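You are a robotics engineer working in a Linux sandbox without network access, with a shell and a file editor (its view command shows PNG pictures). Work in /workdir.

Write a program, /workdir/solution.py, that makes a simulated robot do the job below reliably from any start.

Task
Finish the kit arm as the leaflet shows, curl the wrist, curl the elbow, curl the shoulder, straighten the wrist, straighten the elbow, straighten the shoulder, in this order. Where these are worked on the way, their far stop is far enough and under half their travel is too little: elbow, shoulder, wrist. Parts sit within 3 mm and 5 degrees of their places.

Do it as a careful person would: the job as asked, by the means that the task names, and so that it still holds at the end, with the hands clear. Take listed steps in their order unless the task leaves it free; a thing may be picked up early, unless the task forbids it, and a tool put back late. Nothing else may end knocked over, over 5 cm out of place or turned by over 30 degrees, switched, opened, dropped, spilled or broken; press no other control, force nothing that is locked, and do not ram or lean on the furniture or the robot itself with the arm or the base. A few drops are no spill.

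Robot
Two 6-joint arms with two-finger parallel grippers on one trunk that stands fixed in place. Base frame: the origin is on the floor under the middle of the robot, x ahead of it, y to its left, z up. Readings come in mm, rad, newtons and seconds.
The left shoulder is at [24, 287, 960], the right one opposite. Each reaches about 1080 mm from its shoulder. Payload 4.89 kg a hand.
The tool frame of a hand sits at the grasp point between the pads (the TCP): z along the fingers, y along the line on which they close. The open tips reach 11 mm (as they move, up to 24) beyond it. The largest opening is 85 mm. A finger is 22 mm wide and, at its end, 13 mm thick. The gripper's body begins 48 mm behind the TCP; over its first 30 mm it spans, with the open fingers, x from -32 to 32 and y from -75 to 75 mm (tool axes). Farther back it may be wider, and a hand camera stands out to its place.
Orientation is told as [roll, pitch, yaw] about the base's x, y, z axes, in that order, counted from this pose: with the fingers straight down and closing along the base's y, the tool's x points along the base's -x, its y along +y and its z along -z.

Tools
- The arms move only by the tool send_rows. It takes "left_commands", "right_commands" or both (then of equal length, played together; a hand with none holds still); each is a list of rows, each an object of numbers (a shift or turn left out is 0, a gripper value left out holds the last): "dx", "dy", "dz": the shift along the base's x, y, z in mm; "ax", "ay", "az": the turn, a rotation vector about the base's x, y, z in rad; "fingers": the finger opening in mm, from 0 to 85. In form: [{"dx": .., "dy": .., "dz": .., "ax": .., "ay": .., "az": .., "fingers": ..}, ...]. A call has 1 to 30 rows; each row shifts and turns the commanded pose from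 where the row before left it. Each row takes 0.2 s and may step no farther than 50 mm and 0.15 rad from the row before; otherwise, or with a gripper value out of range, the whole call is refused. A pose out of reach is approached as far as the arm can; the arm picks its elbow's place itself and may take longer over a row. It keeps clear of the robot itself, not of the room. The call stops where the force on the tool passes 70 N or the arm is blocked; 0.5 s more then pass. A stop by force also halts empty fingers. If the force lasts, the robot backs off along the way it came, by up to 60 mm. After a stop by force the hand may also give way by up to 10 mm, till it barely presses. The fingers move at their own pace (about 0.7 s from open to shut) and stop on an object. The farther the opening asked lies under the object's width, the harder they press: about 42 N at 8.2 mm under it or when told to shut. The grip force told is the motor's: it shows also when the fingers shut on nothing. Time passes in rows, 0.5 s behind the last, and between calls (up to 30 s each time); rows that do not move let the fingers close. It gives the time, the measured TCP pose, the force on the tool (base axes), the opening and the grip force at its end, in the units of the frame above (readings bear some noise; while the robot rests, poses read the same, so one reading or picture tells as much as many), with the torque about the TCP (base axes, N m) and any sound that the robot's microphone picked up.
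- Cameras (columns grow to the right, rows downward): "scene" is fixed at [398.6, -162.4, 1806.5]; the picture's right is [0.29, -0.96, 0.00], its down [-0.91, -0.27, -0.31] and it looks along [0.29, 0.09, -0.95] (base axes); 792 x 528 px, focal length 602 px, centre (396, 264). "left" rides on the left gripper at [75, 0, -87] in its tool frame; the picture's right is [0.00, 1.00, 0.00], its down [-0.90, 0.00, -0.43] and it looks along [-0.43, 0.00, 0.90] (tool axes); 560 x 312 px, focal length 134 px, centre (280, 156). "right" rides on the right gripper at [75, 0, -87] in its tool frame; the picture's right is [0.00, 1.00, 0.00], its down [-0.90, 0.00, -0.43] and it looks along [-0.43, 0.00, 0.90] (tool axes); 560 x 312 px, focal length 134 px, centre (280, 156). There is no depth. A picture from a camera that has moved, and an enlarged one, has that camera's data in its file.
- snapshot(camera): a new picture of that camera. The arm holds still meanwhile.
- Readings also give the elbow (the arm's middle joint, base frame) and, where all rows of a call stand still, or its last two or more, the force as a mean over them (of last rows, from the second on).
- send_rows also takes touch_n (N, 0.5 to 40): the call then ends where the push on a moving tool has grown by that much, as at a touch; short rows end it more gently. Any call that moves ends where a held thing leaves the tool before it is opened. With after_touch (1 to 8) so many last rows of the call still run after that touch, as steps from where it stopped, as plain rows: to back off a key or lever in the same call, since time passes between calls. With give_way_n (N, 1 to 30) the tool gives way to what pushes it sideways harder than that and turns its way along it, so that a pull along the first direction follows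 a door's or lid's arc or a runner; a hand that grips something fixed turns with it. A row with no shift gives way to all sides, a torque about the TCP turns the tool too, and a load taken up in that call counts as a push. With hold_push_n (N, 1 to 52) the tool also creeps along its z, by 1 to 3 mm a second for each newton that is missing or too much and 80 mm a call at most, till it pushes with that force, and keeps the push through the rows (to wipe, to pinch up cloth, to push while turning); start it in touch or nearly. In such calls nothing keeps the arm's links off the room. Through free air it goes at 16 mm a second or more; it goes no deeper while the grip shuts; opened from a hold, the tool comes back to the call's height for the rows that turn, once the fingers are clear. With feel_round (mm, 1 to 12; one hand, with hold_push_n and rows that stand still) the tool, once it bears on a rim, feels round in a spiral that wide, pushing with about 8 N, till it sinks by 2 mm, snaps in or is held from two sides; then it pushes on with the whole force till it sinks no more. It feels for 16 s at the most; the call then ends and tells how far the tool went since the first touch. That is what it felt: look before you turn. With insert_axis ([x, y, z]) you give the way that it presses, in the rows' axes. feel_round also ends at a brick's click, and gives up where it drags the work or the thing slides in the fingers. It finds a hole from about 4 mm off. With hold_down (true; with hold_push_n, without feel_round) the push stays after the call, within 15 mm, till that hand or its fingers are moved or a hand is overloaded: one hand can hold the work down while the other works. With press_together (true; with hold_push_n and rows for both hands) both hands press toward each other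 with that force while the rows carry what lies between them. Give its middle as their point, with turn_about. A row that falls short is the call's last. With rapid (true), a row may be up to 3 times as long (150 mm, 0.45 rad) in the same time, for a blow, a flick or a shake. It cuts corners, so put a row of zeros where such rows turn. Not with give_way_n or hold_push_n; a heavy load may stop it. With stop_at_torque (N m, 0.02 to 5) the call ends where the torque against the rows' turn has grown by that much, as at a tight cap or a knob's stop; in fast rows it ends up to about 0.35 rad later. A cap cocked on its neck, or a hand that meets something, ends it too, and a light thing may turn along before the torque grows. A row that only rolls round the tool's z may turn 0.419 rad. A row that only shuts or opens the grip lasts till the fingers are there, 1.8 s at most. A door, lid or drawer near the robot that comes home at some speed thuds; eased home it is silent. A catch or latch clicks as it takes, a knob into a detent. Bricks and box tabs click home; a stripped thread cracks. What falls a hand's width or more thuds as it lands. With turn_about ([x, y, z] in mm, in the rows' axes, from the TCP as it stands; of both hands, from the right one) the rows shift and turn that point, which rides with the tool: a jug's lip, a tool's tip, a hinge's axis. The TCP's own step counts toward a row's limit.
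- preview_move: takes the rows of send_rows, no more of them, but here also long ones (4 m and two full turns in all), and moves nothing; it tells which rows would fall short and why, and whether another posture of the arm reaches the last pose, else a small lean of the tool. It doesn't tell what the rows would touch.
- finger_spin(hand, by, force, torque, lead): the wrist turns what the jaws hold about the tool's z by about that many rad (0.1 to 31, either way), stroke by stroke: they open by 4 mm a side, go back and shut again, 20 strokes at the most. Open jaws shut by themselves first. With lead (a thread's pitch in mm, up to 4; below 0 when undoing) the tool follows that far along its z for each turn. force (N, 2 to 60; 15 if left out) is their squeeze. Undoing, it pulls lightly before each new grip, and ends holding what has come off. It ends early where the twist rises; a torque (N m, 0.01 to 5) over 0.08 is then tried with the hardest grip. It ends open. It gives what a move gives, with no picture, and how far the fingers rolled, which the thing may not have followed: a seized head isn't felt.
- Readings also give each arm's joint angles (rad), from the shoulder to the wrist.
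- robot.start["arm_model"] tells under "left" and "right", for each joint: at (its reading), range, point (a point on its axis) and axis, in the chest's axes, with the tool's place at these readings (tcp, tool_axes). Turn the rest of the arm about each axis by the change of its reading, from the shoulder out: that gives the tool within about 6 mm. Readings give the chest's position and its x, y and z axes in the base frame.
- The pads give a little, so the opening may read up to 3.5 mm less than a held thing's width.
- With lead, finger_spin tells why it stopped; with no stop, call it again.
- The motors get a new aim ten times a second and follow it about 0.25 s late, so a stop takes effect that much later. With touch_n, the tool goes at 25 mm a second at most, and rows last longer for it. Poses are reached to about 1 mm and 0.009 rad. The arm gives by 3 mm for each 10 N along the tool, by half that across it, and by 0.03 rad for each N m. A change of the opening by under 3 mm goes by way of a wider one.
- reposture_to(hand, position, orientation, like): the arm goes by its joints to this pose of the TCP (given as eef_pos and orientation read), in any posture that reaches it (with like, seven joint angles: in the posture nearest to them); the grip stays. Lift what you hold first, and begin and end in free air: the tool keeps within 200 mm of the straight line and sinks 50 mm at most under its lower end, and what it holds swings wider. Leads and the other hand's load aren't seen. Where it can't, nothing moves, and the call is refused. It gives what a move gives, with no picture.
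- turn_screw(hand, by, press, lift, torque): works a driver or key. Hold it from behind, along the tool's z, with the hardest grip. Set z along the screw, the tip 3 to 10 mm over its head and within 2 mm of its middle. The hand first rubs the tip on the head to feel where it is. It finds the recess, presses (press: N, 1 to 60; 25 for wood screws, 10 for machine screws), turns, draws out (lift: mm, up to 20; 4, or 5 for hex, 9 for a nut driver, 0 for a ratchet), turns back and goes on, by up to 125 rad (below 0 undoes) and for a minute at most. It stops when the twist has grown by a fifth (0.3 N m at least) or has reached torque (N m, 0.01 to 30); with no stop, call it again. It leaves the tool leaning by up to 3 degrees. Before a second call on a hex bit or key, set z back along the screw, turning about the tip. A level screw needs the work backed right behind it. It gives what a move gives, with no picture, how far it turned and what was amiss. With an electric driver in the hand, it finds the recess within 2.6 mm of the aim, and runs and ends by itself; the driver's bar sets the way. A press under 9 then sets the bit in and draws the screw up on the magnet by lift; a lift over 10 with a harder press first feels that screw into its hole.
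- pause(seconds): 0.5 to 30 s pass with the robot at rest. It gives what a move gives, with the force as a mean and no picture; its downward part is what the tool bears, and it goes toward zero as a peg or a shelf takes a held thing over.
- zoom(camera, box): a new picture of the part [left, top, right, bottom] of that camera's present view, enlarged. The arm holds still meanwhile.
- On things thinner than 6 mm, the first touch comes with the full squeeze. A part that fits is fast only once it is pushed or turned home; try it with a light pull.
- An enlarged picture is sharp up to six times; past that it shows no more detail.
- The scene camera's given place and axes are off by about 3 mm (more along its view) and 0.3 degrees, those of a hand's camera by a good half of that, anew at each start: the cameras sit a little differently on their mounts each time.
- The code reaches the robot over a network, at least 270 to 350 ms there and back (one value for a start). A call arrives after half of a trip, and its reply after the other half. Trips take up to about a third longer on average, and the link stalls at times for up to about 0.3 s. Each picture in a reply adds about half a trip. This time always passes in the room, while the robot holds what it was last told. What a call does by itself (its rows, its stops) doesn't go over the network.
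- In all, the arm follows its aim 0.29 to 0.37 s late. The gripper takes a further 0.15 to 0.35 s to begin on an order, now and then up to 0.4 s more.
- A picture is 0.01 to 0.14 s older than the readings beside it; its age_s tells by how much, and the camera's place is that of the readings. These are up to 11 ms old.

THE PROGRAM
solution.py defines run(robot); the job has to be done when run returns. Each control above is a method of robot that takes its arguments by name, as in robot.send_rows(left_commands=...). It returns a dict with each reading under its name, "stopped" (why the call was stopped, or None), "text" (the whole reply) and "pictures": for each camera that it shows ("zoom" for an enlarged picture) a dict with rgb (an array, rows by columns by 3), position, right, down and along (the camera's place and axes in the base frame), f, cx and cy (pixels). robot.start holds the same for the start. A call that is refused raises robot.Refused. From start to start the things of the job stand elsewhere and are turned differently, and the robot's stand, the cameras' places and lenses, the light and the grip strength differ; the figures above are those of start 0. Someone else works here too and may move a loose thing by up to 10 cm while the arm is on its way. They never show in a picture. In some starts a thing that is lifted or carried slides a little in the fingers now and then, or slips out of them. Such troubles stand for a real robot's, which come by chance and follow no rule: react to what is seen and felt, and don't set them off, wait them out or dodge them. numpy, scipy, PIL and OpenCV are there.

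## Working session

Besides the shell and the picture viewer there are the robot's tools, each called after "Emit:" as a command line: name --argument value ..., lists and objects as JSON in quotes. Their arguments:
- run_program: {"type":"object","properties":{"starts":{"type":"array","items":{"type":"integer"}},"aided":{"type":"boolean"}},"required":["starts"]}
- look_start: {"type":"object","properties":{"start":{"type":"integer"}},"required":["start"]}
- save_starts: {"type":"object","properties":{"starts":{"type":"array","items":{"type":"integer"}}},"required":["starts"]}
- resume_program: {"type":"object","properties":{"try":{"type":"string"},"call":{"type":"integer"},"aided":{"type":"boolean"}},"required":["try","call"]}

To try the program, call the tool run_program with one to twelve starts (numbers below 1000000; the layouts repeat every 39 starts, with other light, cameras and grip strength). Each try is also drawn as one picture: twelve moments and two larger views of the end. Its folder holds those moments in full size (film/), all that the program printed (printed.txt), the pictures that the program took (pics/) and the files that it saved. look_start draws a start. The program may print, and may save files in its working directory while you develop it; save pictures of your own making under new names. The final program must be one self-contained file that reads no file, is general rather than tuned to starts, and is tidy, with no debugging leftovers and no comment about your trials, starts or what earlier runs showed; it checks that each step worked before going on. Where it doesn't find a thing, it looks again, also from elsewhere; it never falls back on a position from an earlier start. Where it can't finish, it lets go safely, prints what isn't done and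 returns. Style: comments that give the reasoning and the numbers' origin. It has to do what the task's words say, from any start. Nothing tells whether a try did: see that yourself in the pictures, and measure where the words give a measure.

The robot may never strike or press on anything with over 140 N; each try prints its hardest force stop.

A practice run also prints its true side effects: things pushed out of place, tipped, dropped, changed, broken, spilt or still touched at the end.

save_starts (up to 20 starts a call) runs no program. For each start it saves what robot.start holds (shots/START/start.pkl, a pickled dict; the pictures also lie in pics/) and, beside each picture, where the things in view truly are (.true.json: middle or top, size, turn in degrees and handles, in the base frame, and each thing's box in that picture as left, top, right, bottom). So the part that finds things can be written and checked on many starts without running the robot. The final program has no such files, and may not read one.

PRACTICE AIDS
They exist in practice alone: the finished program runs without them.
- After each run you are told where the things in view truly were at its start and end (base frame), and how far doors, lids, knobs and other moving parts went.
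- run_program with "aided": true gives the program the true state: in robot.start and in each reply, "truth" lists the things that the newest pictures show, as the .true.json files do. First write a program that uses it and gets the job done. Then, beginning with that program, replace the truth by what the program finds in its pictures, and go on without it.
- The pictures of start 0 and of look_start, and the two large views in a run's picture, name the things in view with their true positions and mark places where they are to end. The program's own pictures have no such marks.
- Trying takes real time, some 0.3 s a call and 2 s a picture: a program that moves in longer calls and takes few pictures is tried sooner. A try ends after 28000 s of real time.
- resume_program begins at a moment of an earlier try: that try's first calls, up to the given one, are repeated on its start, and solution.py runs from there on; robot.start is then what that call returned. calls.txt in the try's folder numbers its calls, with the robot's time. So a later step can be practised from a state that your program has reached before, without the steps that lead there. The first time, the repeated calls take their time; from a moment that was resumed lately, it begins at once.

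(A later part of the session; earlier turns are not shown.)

```bash
cd /workdir; cat src/c_vision.py src/c2_scan.py; cat src/t_dev.py; cat dev/lg.sh dev/build.sh
```

```text
# ---------------------------------------------------------------- measuring in pictures

class Camera(Thing):
    """The fixed camera, or one that rides on a hand. Fitting corrects its pose."""

    def __init__(self, robot, name, hand=None):
        self.robot, self.name, self.lens = robot, name, robot.start["pictures"][name]
        self.told = inv(hand.pose) @ self.told_place(self.lens) if hand else self.told_place(self.lens)
        super().__init__(None, self.told, hand)

    @staticmethod
    def told_place(picture):
        pose = shift(*picture["position"])
        pose[:3, :3] = Rotation.from_matrix(np.array([picture[axis] for axis in ("right", "down", "along")]).T).as_matrix()
        return pose

    def look(self, points, margin=0.):
        """An enlarged picture that holds the points, with margin mm around them."""
        local = carry(inv(self.world()), points)
        depth = local[:, 2:].clip(20)
        size, focal = np.array(self.lens["rgb"].shape[1::-1], float), self.lens["f"]
        low, high = ([self.lens["cx"], self.lens["cy"]] + pick(focal * (local[:, :2] + pad) / depth, 0)
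                     for pick, pad in ((np.min, -margin), (np.max, margin)))
        half = size / 2 * ((high - low) / size).max().clip(1 / 6, 1)     # sharp up to six times
        middle = ((low + high) / 2).clip(half, size - half)
        box = [*map(float, middle - half), *map(float, middle + half)]
        picture = self.robot.zoom(camera=self.name, box=box)["pictures"]["zoom"]
        if self.parent:                              # the hand may have crept since its last reading
            self.parent.pose = self.told_place(picture) @ inv(self.told)
        return View(picture, self)


class View:
    """A picture, with its camera and with where that camera's hand was when it was taken."""

    def __init__(self, picture, camera):
        self.rgb, self.camera, hand = picture["rgb"], camera, camera.parent
        self.focal, self.centre = picture["f"], np.array([picture["cx"], picture["cy"]])
        self.tool = hand.pose if hand else None
        self.screens = [Thing(hand_screen(hand.gap), hand.pose)] if hand else []
        # The power lifts the edges of dark parts; the blur takes the grain off.
        self.smooth = cv2.GaussianBlur(255 * (self.rgb.astype(np.float32) / 255) ** .8, (0, 0), .7)

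    def eye(self):
        return self.camera.world(self)

    def project(self, points):
        """Pixels and depths of points of the base frame."""
        local = carry(inv(self.eye()), points)
        depth = np.maximum(local[..., 2], 1.)
        return self.centre + self.focal * local[..., :2] / depth[..., None], depth

    def holds(self, pixels, border=4):
        return ((pixels > border) & (pixels < np.array(self.rgb.shape[1::-1]) - border)).all(-1)

    def off_centre(self, point):
        return abs(self.project(point)[0] / self.rgb.shape[1::-1] - .5).max()

    def edge_near(self, pixels, normals, reach):
        """Offset along each normal to the best edge within reach (pixels), and that edge's contrast."""
        steps = np.arange(-math.ceil(reach) - 2, math.ceil(reach) + 2.1, .5)
        profile = 0
        for aside in (-1.5, 0, 1.5):
            at = pixels[:, None] + steps[:, None] * normals[:, None] + aside * normals[:, None, ::-1] * [-1, 1]
            profile = profile + cv2.remap(self.smooth, (at - .5).astype(np.float32), None, cv2.INTER_CUBIC,
                                          borderMode=cv2.BORDER_REPLICATE) / 3
        slope = norm(profile[:, 2:] - profile[:, :-2], axis=2)
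        before, here, after, steps = slope[:, :-2], slope[:, 1:-1], slope[:, 2:], steps[2:-2]
        merit = here * ((here > before) & (here >= after)) * np.exp(-.85 * (steps / reach) ** 2)
        best = np.arange(len(pixels)), merit.argmax(1)
        bulge = np.minimum(before[best] - 2 * here[best] + after[best], -1e-6)
        offset = steps[best[1]] + np.clip(.25 * (before[best] - after[best]) / bulge, -.25, .25)
        return offset, np.where(merit[best] > 0, here[best], 0)


class Edges:
    """The edges of one thing that a view should show, each paired with the nearest edge in the picture."""

    def __init__(self, thing, view, others, reach):
        self.thing, self.view = thing, view
        shape, pose, eye = thing.shape, thing.world(view), view.eye()
        points = carry(pose, shape.points)
        pixels, depth = view.project(points)
        seen = view.holds(pixels) & (depth > 20) & shape.edges_seen(carry(inv(pose), eye[:3, 3]))
        for other in others + (view.screens if thing.screened else []):
            if other is not thing and seen.any():
                back = inv(other.world(view))
                seen[seen] = ~other.shape.hides(carry(back, eye[:3, 3]), carry(back, points[seen]))
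        self.count = int(seen.sum())
        if not self.count:
            return
        self.points, pixels, depth = points[seen], pixels[seen], depth[seen]
        along = view.project(self.points + .01 * shape.tangents[seen] @ pose[:3, :3].T)[0] - pixels
        self.normals = along[:, ::-1] * [1, -1] / (norm(along, axis=1)[:, None] + 1e-12)
        self.scale = view.focal / np.median(depth)                    # pixels per mm
        self.reach = max(1.5, reach * self.scale)
        self.offsets, contrast = view.edge_near(pixels, self.normals, self.reach)
        self.lengths = shape.weights[seen]
        self.trust = contrast ** 2 / (contrast ** 2 + 12 ** 2)        # grain reaches about 5 grey levels
        slant = ((pixels - view.centre) * self.normals).sum(1, keepdims=True)
        self.slopes = np.hstack([self.normals * view.focal, -slant]) @ eye[:3, :3].T / depth[:, None]

    def rates(self, free):
        """Pixels that each edge moves along its normal, per shift and turn of a thing about its own axes."""
        sign = int(self.thing.rides_on(free)) - int(self.view.camera is free)
        pose = free.world(self.view)
        spin = np.cross(self.points - pose[:3, 3], self.slopes)
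        return sign * np.hstack([self.slopes @ pose[:3, :3], spin @ pose[:3, :3]])


def find_edges(things, views, others, reach):
    found = [Edges(thing, view, [*things, *others], reach) for view in views for thing in things]
    return [edges for edges in found if edges.count]


def support(found, within):
    """The share of the edges that the pictures bear out within so many mm (or a pixel)."""
    borne = sum((e.lengths * e.trust * (abs(e.offsets) < max(1, within * e.scale))).sum() for e in found)
    return borne / (sum(e.lengths.sum() for e in found) + 10)


def choose(thing, poses, views, things, others=()):
    """Puts the thing at that one of the poses where the edges of all things are best borne out."""
    def merit(pose):
        thing.pose = pose
        found = find_edges(things, views, others, 2.)
        return support(found, .7) + support(found, 1.5)

    thing.pose = max(poses, key=merit)


def fit(things, views, free, others=(), reach=2.):
    """Moves the free things until the edges of all things lie on those in the pictures.

    free tells for a thing or camera how far it may be off, along (mm) and about (degrees) its own
    axes; 0 holds it. The others only hide edges. reach (mm) is how far edges are looked for at first.
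    Returns the support of the first thing: 0.5 to 0.85 where it is there, under 0.4 where it is not.
    """
    stiffness = 1 / (np.concatenate([np.multiply(s, [1, 1, 1, DEG, DEG, DEG]) for s in free.values()]) + 1e-6) ** 2
    gone = np.zeros(len(stiffness))
    for reach in [reach * .7 ** k for k in range(12) if reach * .7 ** k > .4] + [.4, .4]:
        found = find_edges(things, views, others, reach)
        if not found:
            break
        rates = np.vstack([np.hstack([edges.rates(thing) for thing in free]) for edges in found])
        offsets = np.concatenate([edges.offsets for edges in found])
        weights = np.concatenate([edges.trust * edges.lengths for edges in found])
        slack = np.concatenate([np.full(edges.count, max(.5, edges.reach / 4)) for edges in found])
        step = np.zeros_like(gone)
        for _ in range(6):
            # Cauchy weights let edges that belong to something else fall out. Neighbouring
            # samples err together, so ten of them count as one.
            weighted = rates.T * (weights / (slack ** 2 + (offsets - rates @ step) ** 2) / 10)
            step = np.linalg.solve(weighted @ rates + np.diag(stiffness), weighted @ offsets - stiffness * gone)
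        gone += step
        for thing, (x, y, z, *spin) in zip(free, step.reshape(-1, 6)):
            thing.pose = thing.pose @ shift(x, y, z) @ turn(*spin)
    return support([edges for edges in found if edges.thing is things[0]], .3)


# ---------------------------------------------------------------- searching in pictures

def likeness(rgb, colour):
    """How much each pixel looks like the colour (0 to 1). Glare pales a colour but keeps its hue."""
    rgb, colour = np.asarray(rgb, np.float32), np.array(colour, np.float32)
    grey = rgb.mean(-1)
    tint, wanted = (rgb - grey[..., None]) / (grey[..., None] + 20), colour - colour.mean()
    strength = norm(tint, axis=-1)
    if norm(wanted) > 1:
        hue = tint @ wanted / norm(wanted) / (strength + 1e-6)
        return ((hue - .75) / .2).clip(0, 1) * (strength / .3).clip(0, 1)
    shade = (grey - 75) / 40 if colour[0] > 128 else (115 - grey) / 40
    return shade.clip(0, 1) * (2 - strength / .2).clip(0, 1)


def flat_map(views, frame, cells, cell, colour, known):
    """Lays views from one eye flat on the frame's x-y plane.

    Returns 9 layers: how clearly an edge runs in each of 8 directions (below 0: it runs across),
    and the likeness to the colour. Edges that the known things account for are left out.
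    """
    grid = np.stack(np.meshgrid(np.arange(cells[0]), np.arange(cells[1]), [0], indexing="ij"), -1)[:, :, 0]
    points = carry(frame, grid * cell)
    layers = np.zeros((9, *cells), np.float32)
    for view in views:
        pixels, depth = view.project(points)
        inside = view.holds(pixels, 5)
        if not inside.any():
            continue
        blur = .35 * cell * view.focal / np.median(depth[inside])
        flat = cv2.remap(cv2.GaussianBlur(view.smooth, (0, 0), blur), (pixels - .5).astype(np.float32), None,
                         cv2.INTER_LINEAR, borderMode=cv2.BORDER_REPLICATE)
        dx, dy = (cv2.Sobel(flat, -1, *order) / 8 for order in ((0, 1), (1, 0)))
        # Doubled angles make an edge count the same whichever side is the brighter one.
        run = -((dx + 1j * dy) ** 2).sum(2) / ((dx * dx + dy * dy).sum(2) + 2.5 ** 2)
        layers[:8, inside] = (run[inside] * np.exp(-1j * np.arange(8) * math.pi / 4)[:, None]).real
        layers[8, inside] = likeness(255 * (flat[inside] / 255) ** 1.25, colour)
    eye = carry(inv(frame), views[0].eye()[:3, 3])
    explained = np.zeros(cells, np.uint8)
    for thing in known:
        spots = np.rint(outline(thing.shape, inv(frame) @ thing.world(), eye)[0] / cell).astype(int)
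        explained[tuple(spots[((spots >= 0) & (spots < cells)).all(1)].T)] = 1
    layers[:8] *= 1 - cv2.dilate(explained, np.ones((5, 5), np.uint8))
    return layers


def outline(shape, pose, eye):
    """Where the shape's edges fall on the plane z = 0, seen from the eye, and their layers in a flat map."""
    seen = shape.edges_seen(carry(inv(pose), eye))
    rays = carry(pose, [shape.points[seen], shape.points[seen] + .01 * shape.tangents[seen]]) - eye
    spots, beside = eye[:2] - eye[2] * rays[..., :2] / np.minimum(rays[..., 2:], -1)
    return spots, np.rint(np.arctan2(*(beside - spots).T[::-1]) * 8 / math.pi).astype(int) % 8


def scan(views, frame, area, shape, rests, colour, known=(), cell=1.):
    """Slides the shape over the area ((x from, to), (y from, to)) of the frame's x-y plane.

    It is tried in each of the rests at every turn. Returns the 8 best matches as (score, pose).
    """
    radius = norm(shape.size) / 2
    level = min(shape.size[2] / 2, 26)
    rim = math.ceil(2 * radius / cell)
    low, span = np.array(area)[:, 0], np.diff(area)[:, 0]
    corner = frame @ shift(*(low - rim * cell), level)
    inner = np.ceil(span / cell).astype(int)
    layers = flat_map(views, corner, tuple(inner + 2 * rim), cell, colour, known)
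    eye = carry(inv(corner), views[0].eye()[:3, 3])
    # One template serves as far as the changing line of sight shifts its top by 2 cells;
    # turns are so close that its far corner is off by as much.
    tiles = np.ceil(inner / (4 * eye[2] / level)).astype(int)
    tile = -(-inner // tiles)
    layers = np.pad(layers, ((0, 0), (0, tiles[0]), (0, tiles[1])))
    windows = np.lib.stride_tricks.sliding_window_view(layers, tile, (1, 2))
    turns = np.linspace(0, 2 * math.pi, max(24, round(math.pi * radius / 2 / cell / 2) * 2), endpoint=False)
    matches = []
    for first in itertools.product(*(rim + np.arange(n) * size for n, size in zip(tiles, tile))):
        centre = np.array(first) + tile // 2
        for rest, angle in itertools.product(rests, turns):
            pose = shift(*centre * cell, -level) @ turn(z=angle) @ rest
            spots, runs = outline(shape, pose, eye)
            some = slice(None, None, len(spots) // 120 + 1)
            spots, runs = spots[some] / cell - centre, runs[some]
            middle, count = spots.mean(0), len(spots)
            rings = [middle + scale * (spots[::4] - middle) for scale in (.7, 1.6)]
            rows, columns = (np.rint(np.vstack([spots, *rings])).astype(int).clip(-rim, rim - 1) + first).T
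            inside, outside = np.split(windows[8, rows[count:], columns[count:]], 2)
            edges = windows[runs, rows[:count], columns[:count]]
            # Print and borders offer many long lines that run one way, so the weaker of the
            # template's two directions counts most.
            lengthwise = (runs - np.bincount(runs).argmax() + 1) % 8 < 3
            weaker = np.min([edges[way].mean(0) for way in (lengthwise, ~lengthwise) if way.any()], 0)
            score = .7 * weaker + .3 * edges.mean(0) + .3 * (inside - .3 * outside).mean(0)
            best = np.unravel_index(score.argmax(), score.shape)
            matches.append((score[best], corner @ moved(pose, [*(best - tile // 2) * cell, 0])))
    distinct = []
    for score, pose in sorted(matches, key=lambda match: -match[0]):
        if len(distinct) < 8 and not any(near(pose, other, 10 * cell, .5) for _, other in distinct):
            distinct.append((score, pose))
    return distinct


# ======== development wrapper (not part of the final program)
import pickle, time, sys, traceback, io
LOG=[None]; TRUTH={}; CLOCK=[0,0]; NOV=[0]; JOB=[None]; LAST={}
NAMES={'battery':'green battery pack','servo board':'black servo board','receiver':'red receiver stick','claw servo':'purple claw servo','claw':'white claw'}
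def log(*a):
    if LOG[0] is None: LOG[0]=open('log.txt','w')
    print(f'[{CLOCK[1]} {CLOCK[0]:.0f}s]',*a,file=LOG[0],flush=True)
def fmt(T): return ' '.join(f'{v:.1f}' for v in T[:3,3])+' | '+' '.join(f'{v:.1f}' for v in Rotation.from_matrix(T[:3,:3]).as_rotvec(degrees=True))
def versus(p):
    t=TRUTH.get(NAMES.get(getattr(p,'name','')))
    if not t: return ''
    W=p.world(); m=carry(W,p.shape.middle); y=math.degrees(math.atan2(W[1,0],W[0,0]))
    return f"err {np.round(m-t['centre'],1)} yaw {((y-t['yaw']+90)%180-90):.1f} tilt {math.degrees(math.acos(np.clip(W[2,2],-1,1))):.0f}/{t.get('tilt')}"
def overlay(view,things,tag):
    im=(255*(view.rgb/255.)**.7).astype(np.uint8); k=840/im.shape[1]; im=cv2.resize(im,None,fx=k,fy=k,interpolation=cv2.INTER_CUBIC)
    for t in things:
        e=Edges(t,view,list(things),.4)
        if not e.count: continue
        for q,o,w in zip(view.project(e.points)[0],e.offsets,e.trust):
            x,y=(q*k).astype(int); im[y:y+2,x:x+2]=(0,255,0) if abs(o)<max(1,.3*e.scale) and w>.2 else (255,0,0) if w>.2 else (0,0,255)
    cv2.putText(im,f'{NOV[0]} {tag}',(5,20),0,.6,(255,255,0),2)
    cv2.imwrite(f'ov_{NOV[0]:03d}.jpg',im[...,::-1]); NOV[0]+=1
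class Spy:
    def __init__(s,r): s.r=r; s.start=r.start; s.Refused=r.Refused
    def __getattr__(s,n):
        def call(**k):
            r=getattr(s.r,n)(**k); CLOCK[1]+=1; CLOCK[0]=r.get('t',CLOCK[0])
            for t in r.get('truth',[]): TRUTH[t['name']]=t
            if n=='send_rows':
                h='left' if 'left_commands' in k else 'right'; rows=k[h+'_commands']
                extra=[l for l in r['text'].split('\n') if not l.startswith(('t:','left_','right_','chest','left joints','right joints','truth'))]
                log('    .',h[0],len(rows),{a:b for a,b in k.items() if 'commands' not in a} or '',rows[0].get('fingers',''),r[h+'_eef_pos'],'F',r[h+'_wrist_force'],'T',r[h+'_ft_torque'],'gap',r[h+'_finger_gap'],r[h+'_grip_force'],r['stopped'] or '',' '.join(extra)[:200])
            return r
        return call
SHAPES={k:v for k,v in list(globals().items()) if isinstance(v,Shape)}
class Pk(pickle.Pickler):
    def persistent_id(s,o):
        if isinstance(o,Shape):
            for k,v in SHAPES.items():
                if v is o: return k
        if isinstance(o,type) and globals().get(o.__name__) is o and o.__module__==Thing.__module__: return o.__name__
        if isinstance(o,Spy): return 'robot'
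        if isinstance(o,list) and len(o)>500: return 'list'
        if isinstance(o,dict) and 'rgb' in o: return 'lens'
        if isinstance(o,np.ndarray) and o.dtype==np.float32 and o.ndim==3: return 'smooth'
def snap(tag,*objs):
    with open(f'snap_{CLOCK[1]:03d}_{tag}.pkl','wb') as f: Pk(f).dump(objs)
_look=Camera.look
def look(s,*a):
    v=_look(s,*a); LAST['views']=LAST.get('views',[])+[v]; return v
Camera.look=look
_fit=fit
def fit(things,views,free,others=(),reach=2.):
    r=_fit(things,views,free,others,reach); LAST['share']=r; LAST['things']=things; return r
_search=Job.search
def search(s,part,views,area,rests,*a,**k):
    t=time.time(); r=_search(s,part,views,area,rests,*a,**k)
    log('  search',part.name,f'{time.time()-t:.1f}s',[(round(float(m),2),*carry(s.kit.pose@p,part.shape.middle).round().astype(int).tolist(),round(float(p[2,2]),1)) for m,p in r[:4]],'true',TRUTH.get(NAMES[part.name],{}).get('centre'))
    return r
Job.search=search
def wrap(name,after,draw=False):
    f=getattr(Job,name)
    def g(s,*a,**k):
        LAST['views']=[]; t=time.process_time(); mine=LAST['views']; r=err=None; n0=NOV[0]; load=s.hand.load
        try:
            r=f(s,*a,**k); return r
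        except Exception as e:
            err=e; raise
        finally:
            try:
                if draw and LAST['views']:
                    things=s.seen()+[p for p in [s.hand.load,*a] if isinstance(p,Part) and p not in s.seen()]
                    things=list(dict.fromkeys(things+[t for t in LAST.get('things',[]) if not t.screened]))
                    for v in LAST['views'][-6:]: overlay(v,things,name+' '+' '.join(getattr(x,'name','') for x in a if hasattr(x,'name')))
                    snap(name,LAST['views'],things,s.kit,s.hand)
                    LAST['views']=[]
                log(name,*[x.name for x in a if hasattr(x,'name')],'->',f'FAIL {err!r}' if err else '',after(s,r,*a) if not(err and not draw) else '',f'share {LAST.get("share",0):.2f} ov{n0}-{NOV[0]-1}' if draw else '',f'cpu {time.process_time()-t:.0f}')
            except Exception: log(traceback.format_exc())
    setattr(Job,name,g)
def kit_text(s,*a):
    t=TRUTH.get('shoulder'); return f"kit {fmt(s.kit.pose)} true {t and t['pivot']} cam {fmt(inv(s.hand.camera.told)@s.hand.camera.pose)}"
def plan_text(s,r,part):
    g=r[0]; tl=[round(math.degrees(math.acos(np.clip(-(T@g.pose)[2,2],-1,1)))) for T in (part.world(),r[1])]
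    hold=(inv(g.pose)@shift(z=part.grip_height))[:3,3]
    return f"{g.hand.name} w{g.width:.0f}/{g.opening:.0f} t{tl} h{tip_reach(g.width)-hold[2]:.1f}/{hold[0]:.0f}{' REGRIP' if r[2] is None else ''}"
def angles(s,*a): return 'angles '+' '.join(f"{l.angle/DEG:.1f}/{TRUTH.get(l.name,{}).get('now')}" for l in s.links)
wrap('find_kit',kit_text,True); wrap('survey',kit_text,True)
wrap('take_stock',lambda s,r:'; '.join(f'{p.name} {p.known} {versus(p)}' for p in s.parts),True)
wrap('inspect',lambda s,r,p,*a:f'{r} {versus(p)}',True); wrap('locate',lambda s,r,p:versus(p),True)
wrap('confirm',lambda s,r,p:f'{r} {versus(p)}',True); wrap('plan',plan_text)
wrap('fetch',lambda s,r,p:LAST.update(held=p.pose) or f'gap {s.hand.gap}')
wrap('measure_load',lambda s,r,*a:f"moved {fmt(inv(LAST['held'])@s.hand.load.pose)} {versus(s.hand.load)} {angles(s)} kit {fmt(s.kit.pose)}",True)
wrap('press_home',lambda s,r,p,seat:f'{r} at {fmt(inv(seat)@p.world())}')
wrap('check_seat',lambda s,r,p,c:f'{r} at {fmt(inv(min(p.seats,key=lambda q:norm(q-p.pose)))@p.pose)} {versus(p)}',True)
wrap('measure_arm',angles,True); wrap('swing',angles); wrap('free_hand',lambda *a:''); wrap('mount',lambda *a:''); wrap('set_down',lambda *a:'')
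_pb=plan_bend
def plan_bend(hands,link,goal,things):
    r=_pb(hands,link,goal,things)
    if r: log(f"  bend plan {link.name} {r[0].hand.name} w{r[0].width:.0f} to {r[1]/DEG:.0f} z={np.round(r[0].pose[:3,2],2)}")
    return r
_print=print
def print(*a,**k):
    if 'file' not in k: log('PRINT',*a)
    _print(*a,**k)
_run=run
def run(robot):
    for t in robot.start.get('truth',[]): TRUTH[t['name']]=t
    t=time.time()
    try: _run(Spy(robot))
    except Exception: log(traceback.format_exc()); raise
    finally: log(f'real {time.time()-t:.0f} cpu {time.process_time():.0f}')
#!/bin/bash
# lg.sh RUNGLOB [all]
for d in /workdir/runs/$1*; do echo "== $d"; if [ -n "$2" ]; then cut -c1-260 $d/log.txt; else grep -v '^\[[0-9 s]*\]     \.' $d/log.txt | cut -c1-300; fi; done
#!/bin/bash
cd /workdir/src; cat a_frames.py b_shapes.py c_vision.py c2_scan.py d_arm.py e_hand.py f_plan.py g_job.py "$@" > ../solution.py
```

```bash
cd /workdir; dev/lg.sh 015 | grep -v -E 'Traceback|File |pickle|Pk\(|snap\(|\^\^\^|~~~|^$' | cut -c1-220 | head -150
```

```text
== /workdir/runs/015_start2
[11 6s]   search battery 7.2s [(1.8, 525, 72, 751, 1.0), (1.79, 525, 72, 751, 1.0), (0.7, 693, 290, 750, 1.0), (0.66, 693, 290, 750, 1.0)] true [531.0, 77.0, 751.0]
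[11 6s]   search servo board 7.8s [(1.62, 679, 237, 750, 1.0), (1.17, 679, 237, 750, 1.0), (0.71, 675, 224, 750, 1.0), (0.68, 645, 264, 750, 1.0)] true [684.0, 242.0, 751.0]
[11 6s]   search receiver 4.9s [(1.76, 448, 44, 748, 1.0), (1.73, 448, 44, 748, 1.0), (0.86, 570, -102, 748, 1.0), (0.73, 450, -30, 748, 1.0)] true [454.0, 49.0, 750.0]
[11 6s]   search claw servo 3.8s [(1.6, 592, 104, 757, 1.0), (1.59, 592, 104, 757, 1.0), (0.89, 453, -20, 757, 1.0), (0.79, 453, -33, 757, 1.0)] true [598.0, 110.0, 758.0]
[11 6s]   search claw 7.9s [(1.66, 451, -26, 767, 1.0), (1.63, 451, -26, 767, 1.0), (0.84, 526, -38, 767, 1.0), (0.78, 427, -132, 767, 1.0)] true [457.0, -20.0, 768.0]
[11 6s] plan battery ->  left w37/49 t[10, 10] h7.0/-0  cpu 1
[22 87s]   search battery 1.7s [(1.89, 530, 77, 751, 1.0), (1.88, 530, 77, 751, 1.0), (0.46, 531, 75, 751, 1.0), (0.45, 537, 80, 751, 1.0)] true [531.0, 77.0, 751.0]
[22 87s] plan battery ->  left w37/49 t[10, 10] h7.0/0  cpu 1
[24 92s]   search battery 1.2s [(1.88, 530, 76, 751, 1.0), (1.85, 530, 76, 751, 1.0), (0.45, 518, 78, 751, 1.0), (0.44, 519, 78, 751, 1.0)] true [531.0, 77.0, 751.0]
[24 92s] plan battery ->  left w37/49 t[10, 10] h7.0/-0  cpu 1
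[26 102s]   search battery 1.4s [(1.89, 530, 77, 751, 1.0), (1.89, 530, 77, 751, 1.0), (0.5, 526, 68, 751, 1.0), (0.41, 534, 66, 751, 1.0)] true [531.0, 77.0, 751.0]
[26 102s] plan battery ->  left w37/49 t[10, 10] h7.0/0  cpu 1
[28 112s]   search battery 1.5s [(1.86, 530, 76, 752, 1.0), (1.82, 530, 76, 752, 1.0), (0.54, 514, 80, 751, 1.0), (0.54, 514, 80, 751, 1.0)] true [531.0, 77.0, 751.0]
[28 112s] fetch battery -> FAIL Trouble('the battery looks different each time')   cpu 29
[28 112s] PRINT the battery looks different each time
[29 117s] free_hand ->    cpu 0
[29 117s] plan battery ->  left w37/49 t[10, 10] h7.0/-0  cpu 1
[31 126s]   search battery 1.7s [(1.85, 530, 77, 752, 1.0), (1.84, 530, 77, 752, 1.0), (0.51, 527, 69, 752, 1.0), (0.42, 529, 79, 752, 1.0)] true [531.0, 77.0, 751.0]
[31 126s] plan battery ->  left w37/49 t[10, 10] h7.0/-0  cpu 1
[40 144s] fetch battery ->  gap 37.1  cpu 5
[57 172s] press_home battery ->  True at 0.6 -0.1 3.4 | -0.2 0.2 -0.2  cpu 0
[60 175s] mount battery ->    cpu 37
[60 175s] plan servo board ->  left w46/58 t[10, 10] h5.0/0  cpu 0
[62 180s]   search servo board 2.2s [(1.37, 684, 242, 751, 1.0), (1.01, 684, 242, 751, 1.0), (0.64, 680, 251, 751, 1.0), (0.59, 682, 255, 751, 1.0)] true [684.0, 242.0, 751.0]
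[62 180s] plan servo board ->  left w46/58 t[10, 10] h5.0/0  cpu 0
[72 199s] fetch servo board ->  gap 46.0  cpu 3
[89 225s] press_home servo board ->  True at -0.4 0.2 0.0 | 0.1 -0.4 -0.1  cpu 0
[92 229s] mount servo board ->    cpu 7
[92 229s] plan receiver ->  left w16/28 t[0, 1] h2.5/0  cpu 2
[94 236s]   search receiver 1.4s [(1.74, 453, 50, 749, 1.0), (1.72, 453, 50, 749, 1.0), (0.48, 453, 47, 749, 1.0), (0.44, 454, 45, 749, 1.0)] true [454.0, 49.0, 750.0]
[94 236s] plan receiver ->  left w16/28 t[0, 1] h2.5/0  cpu 2
[96 246s]   search receiver 1.1s [(1.69, 453, 48, 749, 1.0), (1.69, 453, 48, 749, 1.0), (0.46, 451, 52, 749, 1.0), (0.44, 458, 51, 749, 1.0)] true [454.0, 49.0, 750.0]
[96 246s] plan receiver ->  left w16/28 t[0, 1] h2.5/0  cpu 2
[101 259s] fetch receiver ->  gap 16.1  cpu 9
[117 284s] press_home receiver ->  True at -0.2 0.0 -0.5 | -0.1 0.2 0.3  cpu 0
[120 288s] mount receiver ->    cpu 12
[120 288s] plan claw servo ->  left w12/24 t[0, 0] h9.0/0  cpu 1
[122 294s]   search claw servo 1.0s [(1.76, 598, 109, 757, 1.0), (1.74, 598, 109, 757, 1.0), (0.57, 605, 107, 757, 1.0), (0.57, 605, 107, 757, 1.0)] true [598.0, 110.0, 758.0]
[122 294s] plan claw servo ->  left w12/24 t[0, 0] h9.0/0  cpu 1
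[131 311s] fetch claw servo ->  gap 11.8  cpu 3
[152 344s] press_home claw servo ->  False at -0.3 -0.0 -0.4 | -0.0 -0.1 -0.1  cpu 0
[168 365s] press_home claw servo ->  False at -3.5 -0.0 8.5 | -0.1 -0.1 -0.0  cpu 0
[188 392s] press_home claw servo ->  False at 2.1 -0.1 -0.9 | 0.4 0.2 0.0  cpu 0
[189 394s] PRINT the claw servo does not go in
    self.insert(part, seat)
    raise Trouble(f"the {part.name} does not go in")
<run_path>.Trouble: the claw servo does not go in
During handling of the above exception, another exception occurred:
[195 414s] set_down claw servo ->    cpu 4
[195 414s] free_hand ->    cpu 4
[195 414s] plan claw servo ->  left w12/24 t[0, 0] h9.0/0  cpu 2
[197 418s]   search claw servo 1.2s [(1.65, 534, 79, 756, 1.0), (1.6, 534, 79, 755, 1.0), (0.56, 541, 79, 755, 1.0), (0.48, 528, 80, 755, 1.0)] true [533.0, 78.0, 758.0]
[197 418s] plan claw servo ->  left w12/24 t[0, 0] h9.0/0  cpu 2
[201 430s] fetch claw servo ->  gap 12.5  cpu 5
[223 467s] press_home claw servo ->  False at -0.4 0.0 0.1 | 0.2 0.1 0.3  cpu 0
[238 489s] press_home claw servo ->  False at -2.0 -0.2 -0.2 | -0.1 0.2 -0.0  cpu 0
[252 510s] press_home claw servo ->  False at 2.6 0.0 0.0 | -0.1 -0.1 -0.2  cpu 0
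[253 512s] PRINT the claw servo does not go in
    self.insert(part, seat)
    raise Trouble(f"the {part.name} does not go in")
<run_path>.Trouble: the claw servo does not go in
During handling of the above exception, another exception occurred:
[259 532s] set_down claw servo ->    cpu 4
[259 532s] free_hand ->    cpu 4
[259 532s] plan claw servo ->  left w12/24 t[0, 1] h9.0/0  cpu 2
[261 535s]   search claw servo 1.0s [(1.68, 533, 79, 756, 1.0), (1.6, 533, 79, 756, 1.0), (0.53, 537, 77, 756, 1.0), (0.52, 534, 85, 756, 1.0)] true [533.0, 78.0, 758.0]
[261 535s] plan claw servo ->  left w12/24 t[0, 1] h9.0/0  cpu 1
[270 552s] fetch claw servo ->  gap 12.4  cpu 4
[291 587s] press_home claw servo ->  False at -0.4 0.5 2.6 | 0.2 0.1 0.2  cpu 0
[306 607s] press_home claw servo ->  False at -2.6 0.3 9.3 | 0.1 0.3 -0.3  cpu 0
[325 634s] press_home claw servo ->  False at 2.1 0.1 1.7 | -0.1 0.1 -0.1  cpu 0
[326 636s] PRINT the claw servo does not go in
    self.insert(part, seat)
    raise Trouble(f"the {part.name} does not go in")
<run_path>.Trouble: the claw servo does not go in
During handling of the above exception, another exception occurred:
[332 656s] set_down claw servo ->    cpu 4
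[332 656s] free_hand ->    cpu 4
[332 656s] plan claw servo ->  left w12/24 t[0, 1] h9.0/0  cpu 2
[334 660s]   search claw servo 1.3s [(1.62, 535, 81, 757, 1.0), (1.52, 535, 81, 757, 1.0), (0.59, 542, 81, 757, 1.0), (0.53, 542, 81, 757, 1.0)] true [535.0, 81.0, 758.0]
[334 660s] plan claw servo ->  left w12/24 t[0, 1] h9.0/0  cpu 1
[344 678s] fetch claw servo ->  gap 12.0  cpu 4
[365 713s] press_home claw servo ->  False at -0.0 0.1 1.2 | 0.0 -0.1 -0.0  cpu 0
[385 741s] press_home claw servo ->  False at -1.9 1.1 0.5 | 0.2 -0.1 -0.1  cpu 0
[405 768s] press_home claw servo ->  False at 2.6 -0.2 0.6 | 0.2 -0.1 -0.0  cpu 0
[406 770s] PRINT the claw servo does not go in
    self.insert(part, seat)
    raise Trouble(f"the {part.name} does not go in")
<run_path>.Trouble: the claw servo does not go in
During handling of the above exception, another exception occurred:
[409 783s] set_down claw servo -> FAIL Trouble('the left hand was stopped: stopped in row 7 (left hand): the held thing left the tool; the commanded pose is now the measured one')   cpu 3
[409 783s] PRINT the left hand was stopped: stopped in row 7 (left hand): the held thing left the tool; the commanded pose is now the measured one
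[410 786s] free_hand ->    cpu 3
[415 790s]   search claw servo 4.8s [(1.66, 621, 118, 746, 0.0), (1.36, 626, 118, 747, 0.0), (1.32, 620, 118, 756, -1.0), (1.31, 620, 118, 756, -1.0)] true [621.0, 117.0, 748.0]
[417 799s]   search claw servo 1.1s [(1.52, 620, 117, 747, 0.0), (1.27, 626, 117, 748, 0.0), (1.02, 622, 121, 761, -1.0), (1.01, 630, 113, 750, -1.0)] true [621.0, 117.0, 748.0]
[419 804s] plan claw servo ->  left w23/35 t[57, 30] h2.5/-8  cpu 3
[421 816s]   search claw servo 1.4s [(1.54, 619, 117, 749, 0.0), (1.25, 625, 117, 749, 0.0), (0.92, 621, 119, 749, 0.0), (0.9, 621, 115, 749, 0.0)] true [621.0, 117.0, 748.0]
[421 816s] plan claw servo ->  left w23/35 t[57, 30] h2.5/-8  cpu 3
[426 831s] fetch claw servo ->  gap 22.9  cpu 7
[443 859s] press_home claw servo ->  True at -0.2 0.6 0.8 | 0.4 -0.4 -0.2  cpu 0
[446 863s] mount claw servo ->    cpu 73
[446 863s] plan claw ->  left w19/31 t[0, 2] h12.0/0  cpu 1
[448 868s]   search claw 2.5s [(1.43, 457, -21, 767, 1.0), (1.4, 457, -21, 767, 1.0), (0.66, 457, -16, 768, 1.0), (0.58, 456, -14, 768, 1.0)] true [457.0, -20.0, 768.0]
[448 868s] plan claw ->  left w19/31 t[0, 2] h12.0/0  cpu 1
[450 879s]   search claw 2.6s [(1.54, 456, -19, 767, 1.0), (1.44, 456, -19, 767, 1.0), (0.52, 456, -20, 767, 1.0), (0.51, 449, -24, 767, 1.0)] true [457.0, -20.0, 768.0]
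[450 879s] plan claw ->  left w19/31 t[0, 2] h12.0/0  cpu 1
[453 892s]   search claw 2.1s [(1.46, 457, -21, 767, 1.0), (1.45, 457, -21, 767, 1.0), (0.64, 457, -16, 767, 1.0), (0.62, 457, -16, 767, 1.0)] true [457.0, -20.0, 768.0]
[453 892s] plan claw ->  left w19/31 t[0, 2] h12.0/0  cpu 1
[456 904s]   search claw 2.3s [(1.48, 456, -19, 767, 1.0), (1.45, 456, -19, 767, 1.0), (0.55, 459, -22, 767, 1.0), (0.53, 457, -23, 767, 1.0)] true [457.0, -20.0, 768.0]
[456 904s] fetch claw -> FAIL Trouble('the claw looks different each time')   cpu 15
[456 904s] PRINT the claw looks different each time
[457 910s] free_hand ->    cpu 0
[457 910s] plan claw ->  left w19/31 t[0, 2] h12.0/0  cpu 1
[459 918s]   search claw 2.0s [(1.42, 457, -21, 767, 1.0), (1.4, 457, -21, 767, 1.0), (0.62, 457, -17, 767, 1.0), (0.58, 457, -17, 767, 1.0)] true [457.0, -20.0, 768.0]
[459 918s] plan claw ->  left w19/31 t[0, 2] h12.0/0  cpu 1
[469 937s] fetch claw ->  gap 19.3  cpu 4
[488 968s] press_home claw ->  True at -0.3 -0.2 -0.9 | 0.2 0.1 0.0  cpu 0
[491 972s] PRINT the claw does not sit in its place
[492 977s] free_hand ->    cpu 0
[492 977s] plan claw ->  left w19/31 t[2, 1] h12.0/0  cpu 0
[494 979s]   search claw 2.0s [(0.62, 640, -7, 1041, 1.0), (0.59, 641, -6, 1041, 1.0), (0.51, 630, -18, 1041, 1.0), (0.49, 630, -17, 1041, 1.0)] true [637.0, -11.0, 1043.0]
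[494 979s] fetch claw -> FAIL Trouble('the claw is no longer where it was')   cpu 2
[494 979s] PRINT the claw is no longer where it was
[495 985s] free_hand ->    cpu 0
[500 989s]   search claw 21.8s [(1.18, 539, -27, 766, -1.0), (1.16, 530, -26, 773, -1.0), (1.14, 530, -26, 773, -1.0), (1.11, 540, -22, 775, -1.0)] true [637.0, -11.0, 1043.0]
[502 1018s]   search claw 3.6s [(1.28, 529, -27, 772, -1.0), (1.27, 529, -27, 772, -1.0), (0.99, 538, -24, 767, -1.0), (0.97, 540, -26, 767, -1.0)] true [637.0, -11.0, 1043.0]
[517 1030s]   search claw 63.4s [(1.22, 535, -24, 767, -1.0), (1.1, 679, -160, 760, -0.0), (1.08, 532, -22, 765, -1.0), (0.99, 421, -125, 770, -1.0)] true [637.0, -11.0, 1043.0]
[519 1070s]   search claw 5.9s [(0.79, 693, -144, 755, -0.0), (0.79, 684, -157, 759, 0.0), (0.78, 671, -146, 768, 1.0), (0.78, 682, -138, 768, 1.0)] true [637.0, -11.0, 1043.0]
[532 1082s]   search claw 69.1s [(1.04, 728, 379, 758, -0.0), (1.0, 717, 371, 766, -1.0), (0.99, 756, 407, 760, 0.0), (0.99, 745, 402, 768, -1.0)] true [640.0, -8.0, 1043.0]
[534 1121s]   search claw 4.7s [(0.38, 717, 367, 758, 0.1), (0.36, 719, 396, 759, 0.0), (0.32, 716, 390, 759, 0.0), (0.32, 722, 394, 749, -0.0)] true [640.0, -8.0, 1043.0]
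[536 1129s]   search claw 3.3s [(0.97, 747, 407, 768, -1.0), (0.94, 761, 421, 768, -1.0), (0.94, 747, 408, 768, -1.0), (0.82, 753, 419, 769, -1.0)] true [640.0, -8.0, 1043.0]
[551 1144s]   search claw 64.5s [(1.25, 416, -138, 770, -1.0), (1.23, 416, -138, 770, -1.0), (1.22, 429, -162, 768, -1.0), (0.95, 633, -211, 749, -0.0)] true [640.0, -8.0, 1043.0]
[553 1183s]   search claw 5.4s [(1.14, 419, -135, 769, -1.0), (1.11, 419, -135, 770, -1.0), (0.82, 431, -146, 767, -1.0), (0.8, 431, -146, 767, -1.0)] true [640.0, -8.0, 1043.0]
[557 1199s]   search claw 3.6s [(0.94, 443, -177, 756, 1.0), (0.84, 434, -162, 763, -1.0), (0.82, 435, -167, 763, 1.0), (0.8, 440, -149, 767, -1.0)] true [640.0, -8.0, 1043.0]
[572 1214s]   search claw 30.4s [(1.14, 530, -30, 767, -1.0), (1.08, 831, -7, 767, -1.0), (1.07, 530, -30, 767, -1.0), (1.02, 831, -7, 767, -1.0)] true [640.0, -8.0, 1043.0]
[574 1254s]   search claw 3.9s [(0.75, 833, -29, 765, -1.0), (0.74, 836, -29, 759, -0.0), (0.7, 833, -29, 765, -1.0), (0.7, 847, -19, 759, -0.0)] true [640.0, -8.0, 1043.0]
    r=f(s,*a,**k); return r
    raise Trouble(f"the {part.name} is not to be seen")
<run_path>.Trouble: the claw is not to be seen
During handling of the above exception, another exception occurred:
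[574 1254s] PRINT the claw is not to be seen
[575 1262s] free_hand ->    cpu 0
[580 1267s]   search claw 15.8s [(1.16, 473, -86, 764, -1.0), (1.11, 417, -135, 771, -1.0), (1.1, 419, -138, 766, -1.0), (1.03, 473, -86, 764, -1.0)] true [639.0, -9.0, 1043.0]
[582 1287s]   search claw 4.1s [(0.78, 482, -83, 763, -1.0), (0.78, 473, -82, 765, -1.0), (0.77, 474, -83, 770, 1.0), (0.74, 495, -96, 762, -1.0)] true [639.0, -9.0, 1043.0]
[584 1293s]   search claw 4.6s [(1.09, 413, -141, 771, -1.0), (1.08, 413, -141, 771, -1.0), (0.76, 417, -140, 766, -1.0), (0.76, 421, -147, 745, -0.1)] true [639.0, -9.0, 1043.0]
[599 1308s]   search claw 67.3s [(1.21, 535, -23, 768, -1.0), (1.21, 535, -23, 768, -1.0), (1.12, 679, -160, 759, -0.0), (0.95, 550, -39, 768, -1.0)] true [639.0, -9.0, 1043.0]
[601 1347s]   search claw 4.1s [(1.38, 529, -27, 773, -1.0), (1.31, 529, -27, 773, -1.0), (0.94, 542, -28, 767, -1.0), (0.92, 542, -28, 767, -1.0)] true [639.0, -9.0, 1043.0]
[605 1361s]   search claw 5.4s [(0.81, 673, -146, 766, 1.0), (0.81, 672, -146, 766, 1.0), (0.8, 682, -138, 768, 1.0), (0.8, 693, -144, 755, -0.1)] true [639.0, -9.0, 1043.0]
[620 1379s]   search claw 70.9s [(1.03, 724, 375, 759, -0.0), (1.0, 716, 370, 766, -1.0), (0.97, 716, 370, 766, -1.0), (0.9, 464, -152, 759, -0.0)] true [642.0, -6.0, 1044.0]
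```

```bash
cd /workdir; dev/lg.sh 015 all | grep -E '^\[(7[5-9]|8[0-9]|9[0-2]|13[5-9]|14[0-9]|15[0-3]|43[5-9]|44[0-6]|48[0-9]|49[0-2]) ' | grep '    \.' | cut -c1-200; grep -rh -i "heard" runs/*/printed.txt | head -5; head -30 runs/015_start2/calls.txt
```

```text
[76 209s]     . l 3   [693.0, 95.6, 787.0] F [-0.7, -0.2, -1.0] T [-0.04, 0.01, 0.01] gap 46.0 41.1  
[77 210s]     . l 1   [692.9, 95.6, 787.8] F [0.2, 0.2, -0.8] T [0.01, 0.0, -0.01] gap 46.0 40.6  
[78 211s]     . l 1   [693.7, 94.6, 788.8] F [-0.2, -0.3, 0.3] T [0.0, 0.0, 0.02] gap 46.0 40.7  
[79 212s]     . l 1   [691.9, 95.2, 788.4] F [1.0, -0.1, -0.1] T [0.01, 0.01, 0.0] gap 46.0 41.0  
[80 213s]     . l 1   [692.9, 95.8, 788.7] F [0.0, -0.9, 0.3] T [-0.03, 0.02, 0.01] gap 46.0 40.7  
[81 215s]     . l 1   [693.3, 94.7, 788.5] F [-0.2, -1.1, -0.9] T [-0.01, 0.01, 0.0] gap 46.0 40.6  
[82 216s]     . l 1   [693.2, 94.7, 788.5] F [-0.7, -0.9, -0.1] T [0.03, 0.02, 0.02] gap 46.0 39.7  
[83 217s]     . l 1   [692.8, 95.8, 788.4] F [0.1, 0.8, -0.5] T [0.03, -0.01, 0.01] gap 46.0 40.5  
[84 218s]     . l 2   [693.4, 95.1, 785.6] F [1.5, -2.3, 0.5] T [-0.03, -0.05, -0.02] gap 46.0 40.7  
[85 220s]     . l 2   [693.8, 95.5, 783.7] F [0.9, -3.0, 3.0] T [-0.06, -0.02, 0.01] gap 46.0 40.5  
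[86 221s]     . l 2   [693.9, 95.7, 783.0] F [-0.3, -1.8, 7.1] T [-0.06, 0.03, 0.01] gap 46.0 39.8  
[87 222s]     . l 2   [693.4, 95.3, 781.4] F [-0.2, -1.6, 10.3] T [-0.04, 0.07, 0.02] gap 46.0 40.9  
[88 224s]     . l 2   [693.5, 95.5, 778.5] F [-1.5, -1.0, 12.5] T [-0.08, 0.14, 0.06] gap 46.0 40.6  heard: snap
[89 225s]     . l 1   [693.5, 95.5, 778.5] F [2.4, -3.5, -0.2] T [-0.13, 0.02, 0.04] gap 46.0 40.4  
[90 227s]     . l 3  57.8 [693.5, 95.5, 778.5] F [0.2, -0.1, 0.1] T [-0.02, 0.03, 0.0] gap 58.0 0.2  
[91 229s]     . l 4   [699.1, 102.1, 833.4] F [-0.3, 0.5, -0.1] T [0.04, 0.02, -0.04] gap 58.0 0.0  
[135 321s]     . l 3   [642.0, -5.3, 1047.3] F [-0.1, 0.4, -0.7] T [0.0, -0.02, 0.03] gap 11.8 40.9  
[136 322s]     . l 1   [642.0, -5.2, 1047.1] F [0.2, 0.3, 0.6] T [0.0, 0.01, -0.01] gap 11.8 40.9  
[137 323s]     . l 1   [642.6, -5.1, 1048.9] F [0.0, 0.2, -0.2] T [-0.03, 0.02, 0.01] gap 11.8 40.8  
[138 324s]     . l 1   [641.4, -5.0, 1048.0] F [-0.6, 0.5, 0.6] T [-0.01, 0.07, -0.02] gap 11.8 40.9  
[139 326s]     . l 1   [642.3, -4.3, 1048.9] F [-0.1, 0.2, 0.8] T [-0.01, -0.02, -0.01] gap 11.8 41.1  
[140 327s]     . l 1   [642.3, -5.4, 1048.9] F [-0.1, 0.3, 0.1] T [0.0, 0.02, 0.02] gap 11.8 41.1  
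[141 328s]     . l 1   [642.2, -5.7, 1047.6] F [-0.3, -1.1, 0.3] T [0.02, 0.04, 0.0] gap 11.8 40.8  
[142 329s]     . l 1   [643.0, -4.9, 1047.8] F [-0.6, -0.1, 0.1] T [-0.05, -0.02, -0.03] gap 11.8 40.1  
[143 331s]     . l 3   [642.6, -4.2, 1044.9] F [0.6, -0.8, -1.1] T [-0.01, 0.01, 0.03] gap 11.8 40.2  
[144 332s]     . l 3   [642.3, -4.4, 1042.5] F [-0.4, -0.5, 0.0] T [0.02, 0.02, 0.01] gap 11.8 40.5  
[145 334s]     . l 3   [642.8, -4.7, 1039.4] F [0.9, -0.7, 0.0] T [-0.04, -0.02, 0.01] gap 11.8 41.2  
[146 335s]     . l 3   [642.3, -5.3, 1036.1] F [0.2, 0.3, -0.1] T [-0.02, 0.0, -0.01] gap 11.8 40.2  
[147 337s]     . l 3   [642.4, -5.2, 1034.1] F [0.5, -0.5, 0.3] T [0.0, -0.04, -0.01] gap 11.8 40.8  
[148 338s]     . l 3   [642.4, -5.1, 1033.7] F [-0.8, 0.5, 8.6] T [0.03, -0.02, 0.03] gap 11.8 40.8  
[149 340s]     . l 3   [642.3, -5.1, 1033.7] F [0.7, -1.5, 12.8] T [0.01, -0.09, 0.01] gap 11.8 40.4  
[150 341s]     . l 1   [642.3, -5.0, 1033.8] F [1.8, -2.3, 4.5] T [-0.04, -0.06, 0.0] gap 11.8 41.1  
[151 343s]     . l 3   [642.2, -5.0, 1035.2] F [1.7, -2.9, -0.6] T [-0.07, -0.06, 0.01] gap 11.8 40.8  
[152 344s]     . l 1   [642.5, -4.9, 1033.9] F [0.3, -0.2, 1.2] T [0.0, 0.01, -0.02] gap 11.8 40.5  
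[153 346s]     . l 6   [642.0, -4.8, 1051.3] F [0.1, -0.9, -0.2] T [0.0, -0.02, 0.0] gap 11.8 40.7  
[435 848s]     . l 1   [624.4, 4.2, 1044.8] F [0.2, -0.1, -0.8] T [-0.01, 0.01, -0.02] gap 22.9 40.8  
[436 849s]     . l 1   [624.0, 5.1, 1045.9] F [0.2, -0.4, -1.0] T [-0.02, 0.04, 0.0] gap 22.9 40.5  
[437 850s]     . l 1   [624.1, 5.2, 1045.9] F [1.0, 0.9, -0.1] T [0.0, 0.02, 0.05] gap 22.9 41.1  
[438 852s]     . l 3   [623.8, 4.1, 1042.0] F [0.2, 0.3, -0.1] T [-0.03, 0.03, -0.02] gap 22.9 41.0  
[439 854s]     . l 3   [623.8, 4.3, 1040.8] F [0.0, 0.1, 2.2] T [-0.04, -0.02, 0.03] gap 22.9 40.8  
[440 855s]     . l 3   [624.0, 5.7, 1035.8] F [-1.3, 2.3, 0.2] T [0.06, 0.04, 0.0] gap 22.9 40.9  
[441 857s]     . l 3   [623.6, 5.3, 1033.4] F [-2.1, 2.8, 1.0] T [0.04, 0.06, -0.04] gap 22.9 40.7  
[442 858s]     . l 3   [623.8, 5.4, 1032.4] F [-2.8, 3.9, 5.1] T [0.13, 0.05, 0.01] gap 22.9 40.3  heard: snap
[443 859s]     . l 1   [623.9, 4.9, 1032.4] F [-0.2, 2.8, 2.0] T [0.16, -0.02, 0.01] gap 22.9 40.5  
[444 862s]     . l 3  35.0 [623.8, 4.8, 1032.4] F [0.0, -0.4, -0.2] T [-0.01, -0.02, 0.03] gap 34.9 0.1  
[445 863s]     . l 4   [601.0, 25.4, 1076.6] F [0.0, -0.4, 0.9] T [0.06, -0.02, 0.02] gap 34.9 0.2  
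[480 958s]     . l 1   [638.3, -9.5, 1063.0] F [0.5, -0.2, -0.6] T [0.02, 0.0, -0.01] gap 19.3 41.4  
[481 959s]     . l 2   [637.6, -8.5, 1059.9] F [0.7, -0.1, -0.1] T [-0.01, -0.02, -0.01] gap 19.3 41.3  
[482 960s]     . l 2   [637.7, -8.4, 1057.0] F [0.5, 0.9, -0.1] T [0.04, 0.02, 0.03] gap 18.5 41.4  
[483 962s]     . l 2   [638.3, -9.1, 1054.3] F [0.2, 0.2, -0.6] T [-0.02, -0.01, 0.0] gap 18.5 40.5  
[484 963s]     . l 2   [638.3, -8.8, 1051.2] F [0.8, 0.0, 0.9] T [0.03, 0.01, 0.01] gap 18.5 40.6  
[485 964s]     . l 2   [638.3, -8.1, 1050.2] F [2.8, -1.9, 0.5] T [-0.06, -0.04, 0.01] gap 18.5 40.7  
[486 966s]     . l 2   [637.9, -8.8, 1045.6] F [2.3, -0.5, 2.1] T [-0.01, -0.04, 0.02] gap 18.5 40.6  
[487 967s]     . l 2   [638.5, -9.0, 1044.6] F [0.1, 0.9, 6.2] T [0.15, 0.01, 0.03] gap 18.5 40.7  heard: snap
[488 968s]     . l 1   [638.5, -9.0, 1044.6] F [-0.2, 0.2, 0.1] T [0.11, 0.04, 0.01] gap 18.5 40.8  
[489 970s]     . l 3  31.2 [638.4, -9.0, 1044.7] F [-0.1, 1.4, -0.5] T [-0.03, -0.02, -0.02] gap 31.7 0.1  
[490 972s]     . l 4   [635.4, -9.6, 1099.5] F [-0.1, -0.4, -0.7] T [0.01, -0.04, -0.01] gap 31.7 0.1  
[492 977s]     . l 4 {'touch_n': 15}  [632.8, -11.5, 1153.2] F [-0.1, 0.6, 0.1] T [0.02, -0.01, 0.0] gap 31.7 0.1  
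rel 0.38 0.30 -0.05 | 0.16 0.11 -0.03 t=66 p=[623.  104.7 780.9] lag=[-2.3  0.7  5.1] [ 2. -3. -1.] F=[-2.6  0.7  9.3] T=[0.05 0.1  0.02] gap=46.0 g=31.6  heard: snap
rel 1.76 -0.80 -4.06 | -0.36 -0.27 -0.27 t=242 p=[6.5820e+02 4.0000e-01 1.0359e+03] lag=[-0.4 -0.6  0.6] [ 5. -6. -5.] F=[2.7 1.  3.5] T=[ 0.17 -0.07 -0.04] gap=12.0 g=32.0  heard: snap
rel 0.13 -0.05 3.53 | -0.18 0.20 0.06 t=307 p=[ 6.581e+02 -6.000e-01  1.055e+03] lag=[-2.3 -1.  -1.3] [-0.  6.  4.] F=[-3.6 -2.2  2.7] T=[0.   0.19 0.03] gap=18.8 g=31.7  heard: snap
rel 0.30 0.32 0.34 | -0.05 0.13 0.08 t=59 p=[623.  104.3 780.3] lag=[-1.1  0.4  4. ] [ 4. -0.  6.] F=[-1.   1.7 10.2] T=[-0.05  0.07 -0.02] gap=46.0 g=33.8  heard: snap
rel 0.06 -0.90 -0.49 | -0.25 -1.19 0.15 t=115 p=[623.3  98.7 797.6] lag=[-2.   0.9  7.2] [-21.   4.   3.] F=[-4.   3.1 13.5] T=[-0.6   0.13  0.07] gap=16.0 g=34.1  heard: snap
1 0.7 s zoom
2 1.1 s zoom
3 3.7 s send_rows
4 6.2 s send_rows
5 6.5 s zoom
6 17.2 s zoom
7 17.8 s zoom
8 18.2 s zoom
9 18.7 s zoom
10 19.2 s zoom
11 19.8 s zoom
12 54.0 s send_rows
13 54.4 s zoom
14 61.4 s zoom
15 68.8 s send_rows
16 69.1 s zoom
17 69.6 s zoom
18 78.0 s send_rows
19 78.3 s zoom
20 78.8 s zoom
21 87.0 s send_rows
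22 87.3 s zoom
23 92.4 s send_rows
24 92.7 s zoom
25 102.2 s send_rows
26 102.5 s zoom
27 112.0 s send_rows
28 112.3 s zoom
29 117.3 s send_rows
30 125.5 s send_rows
```

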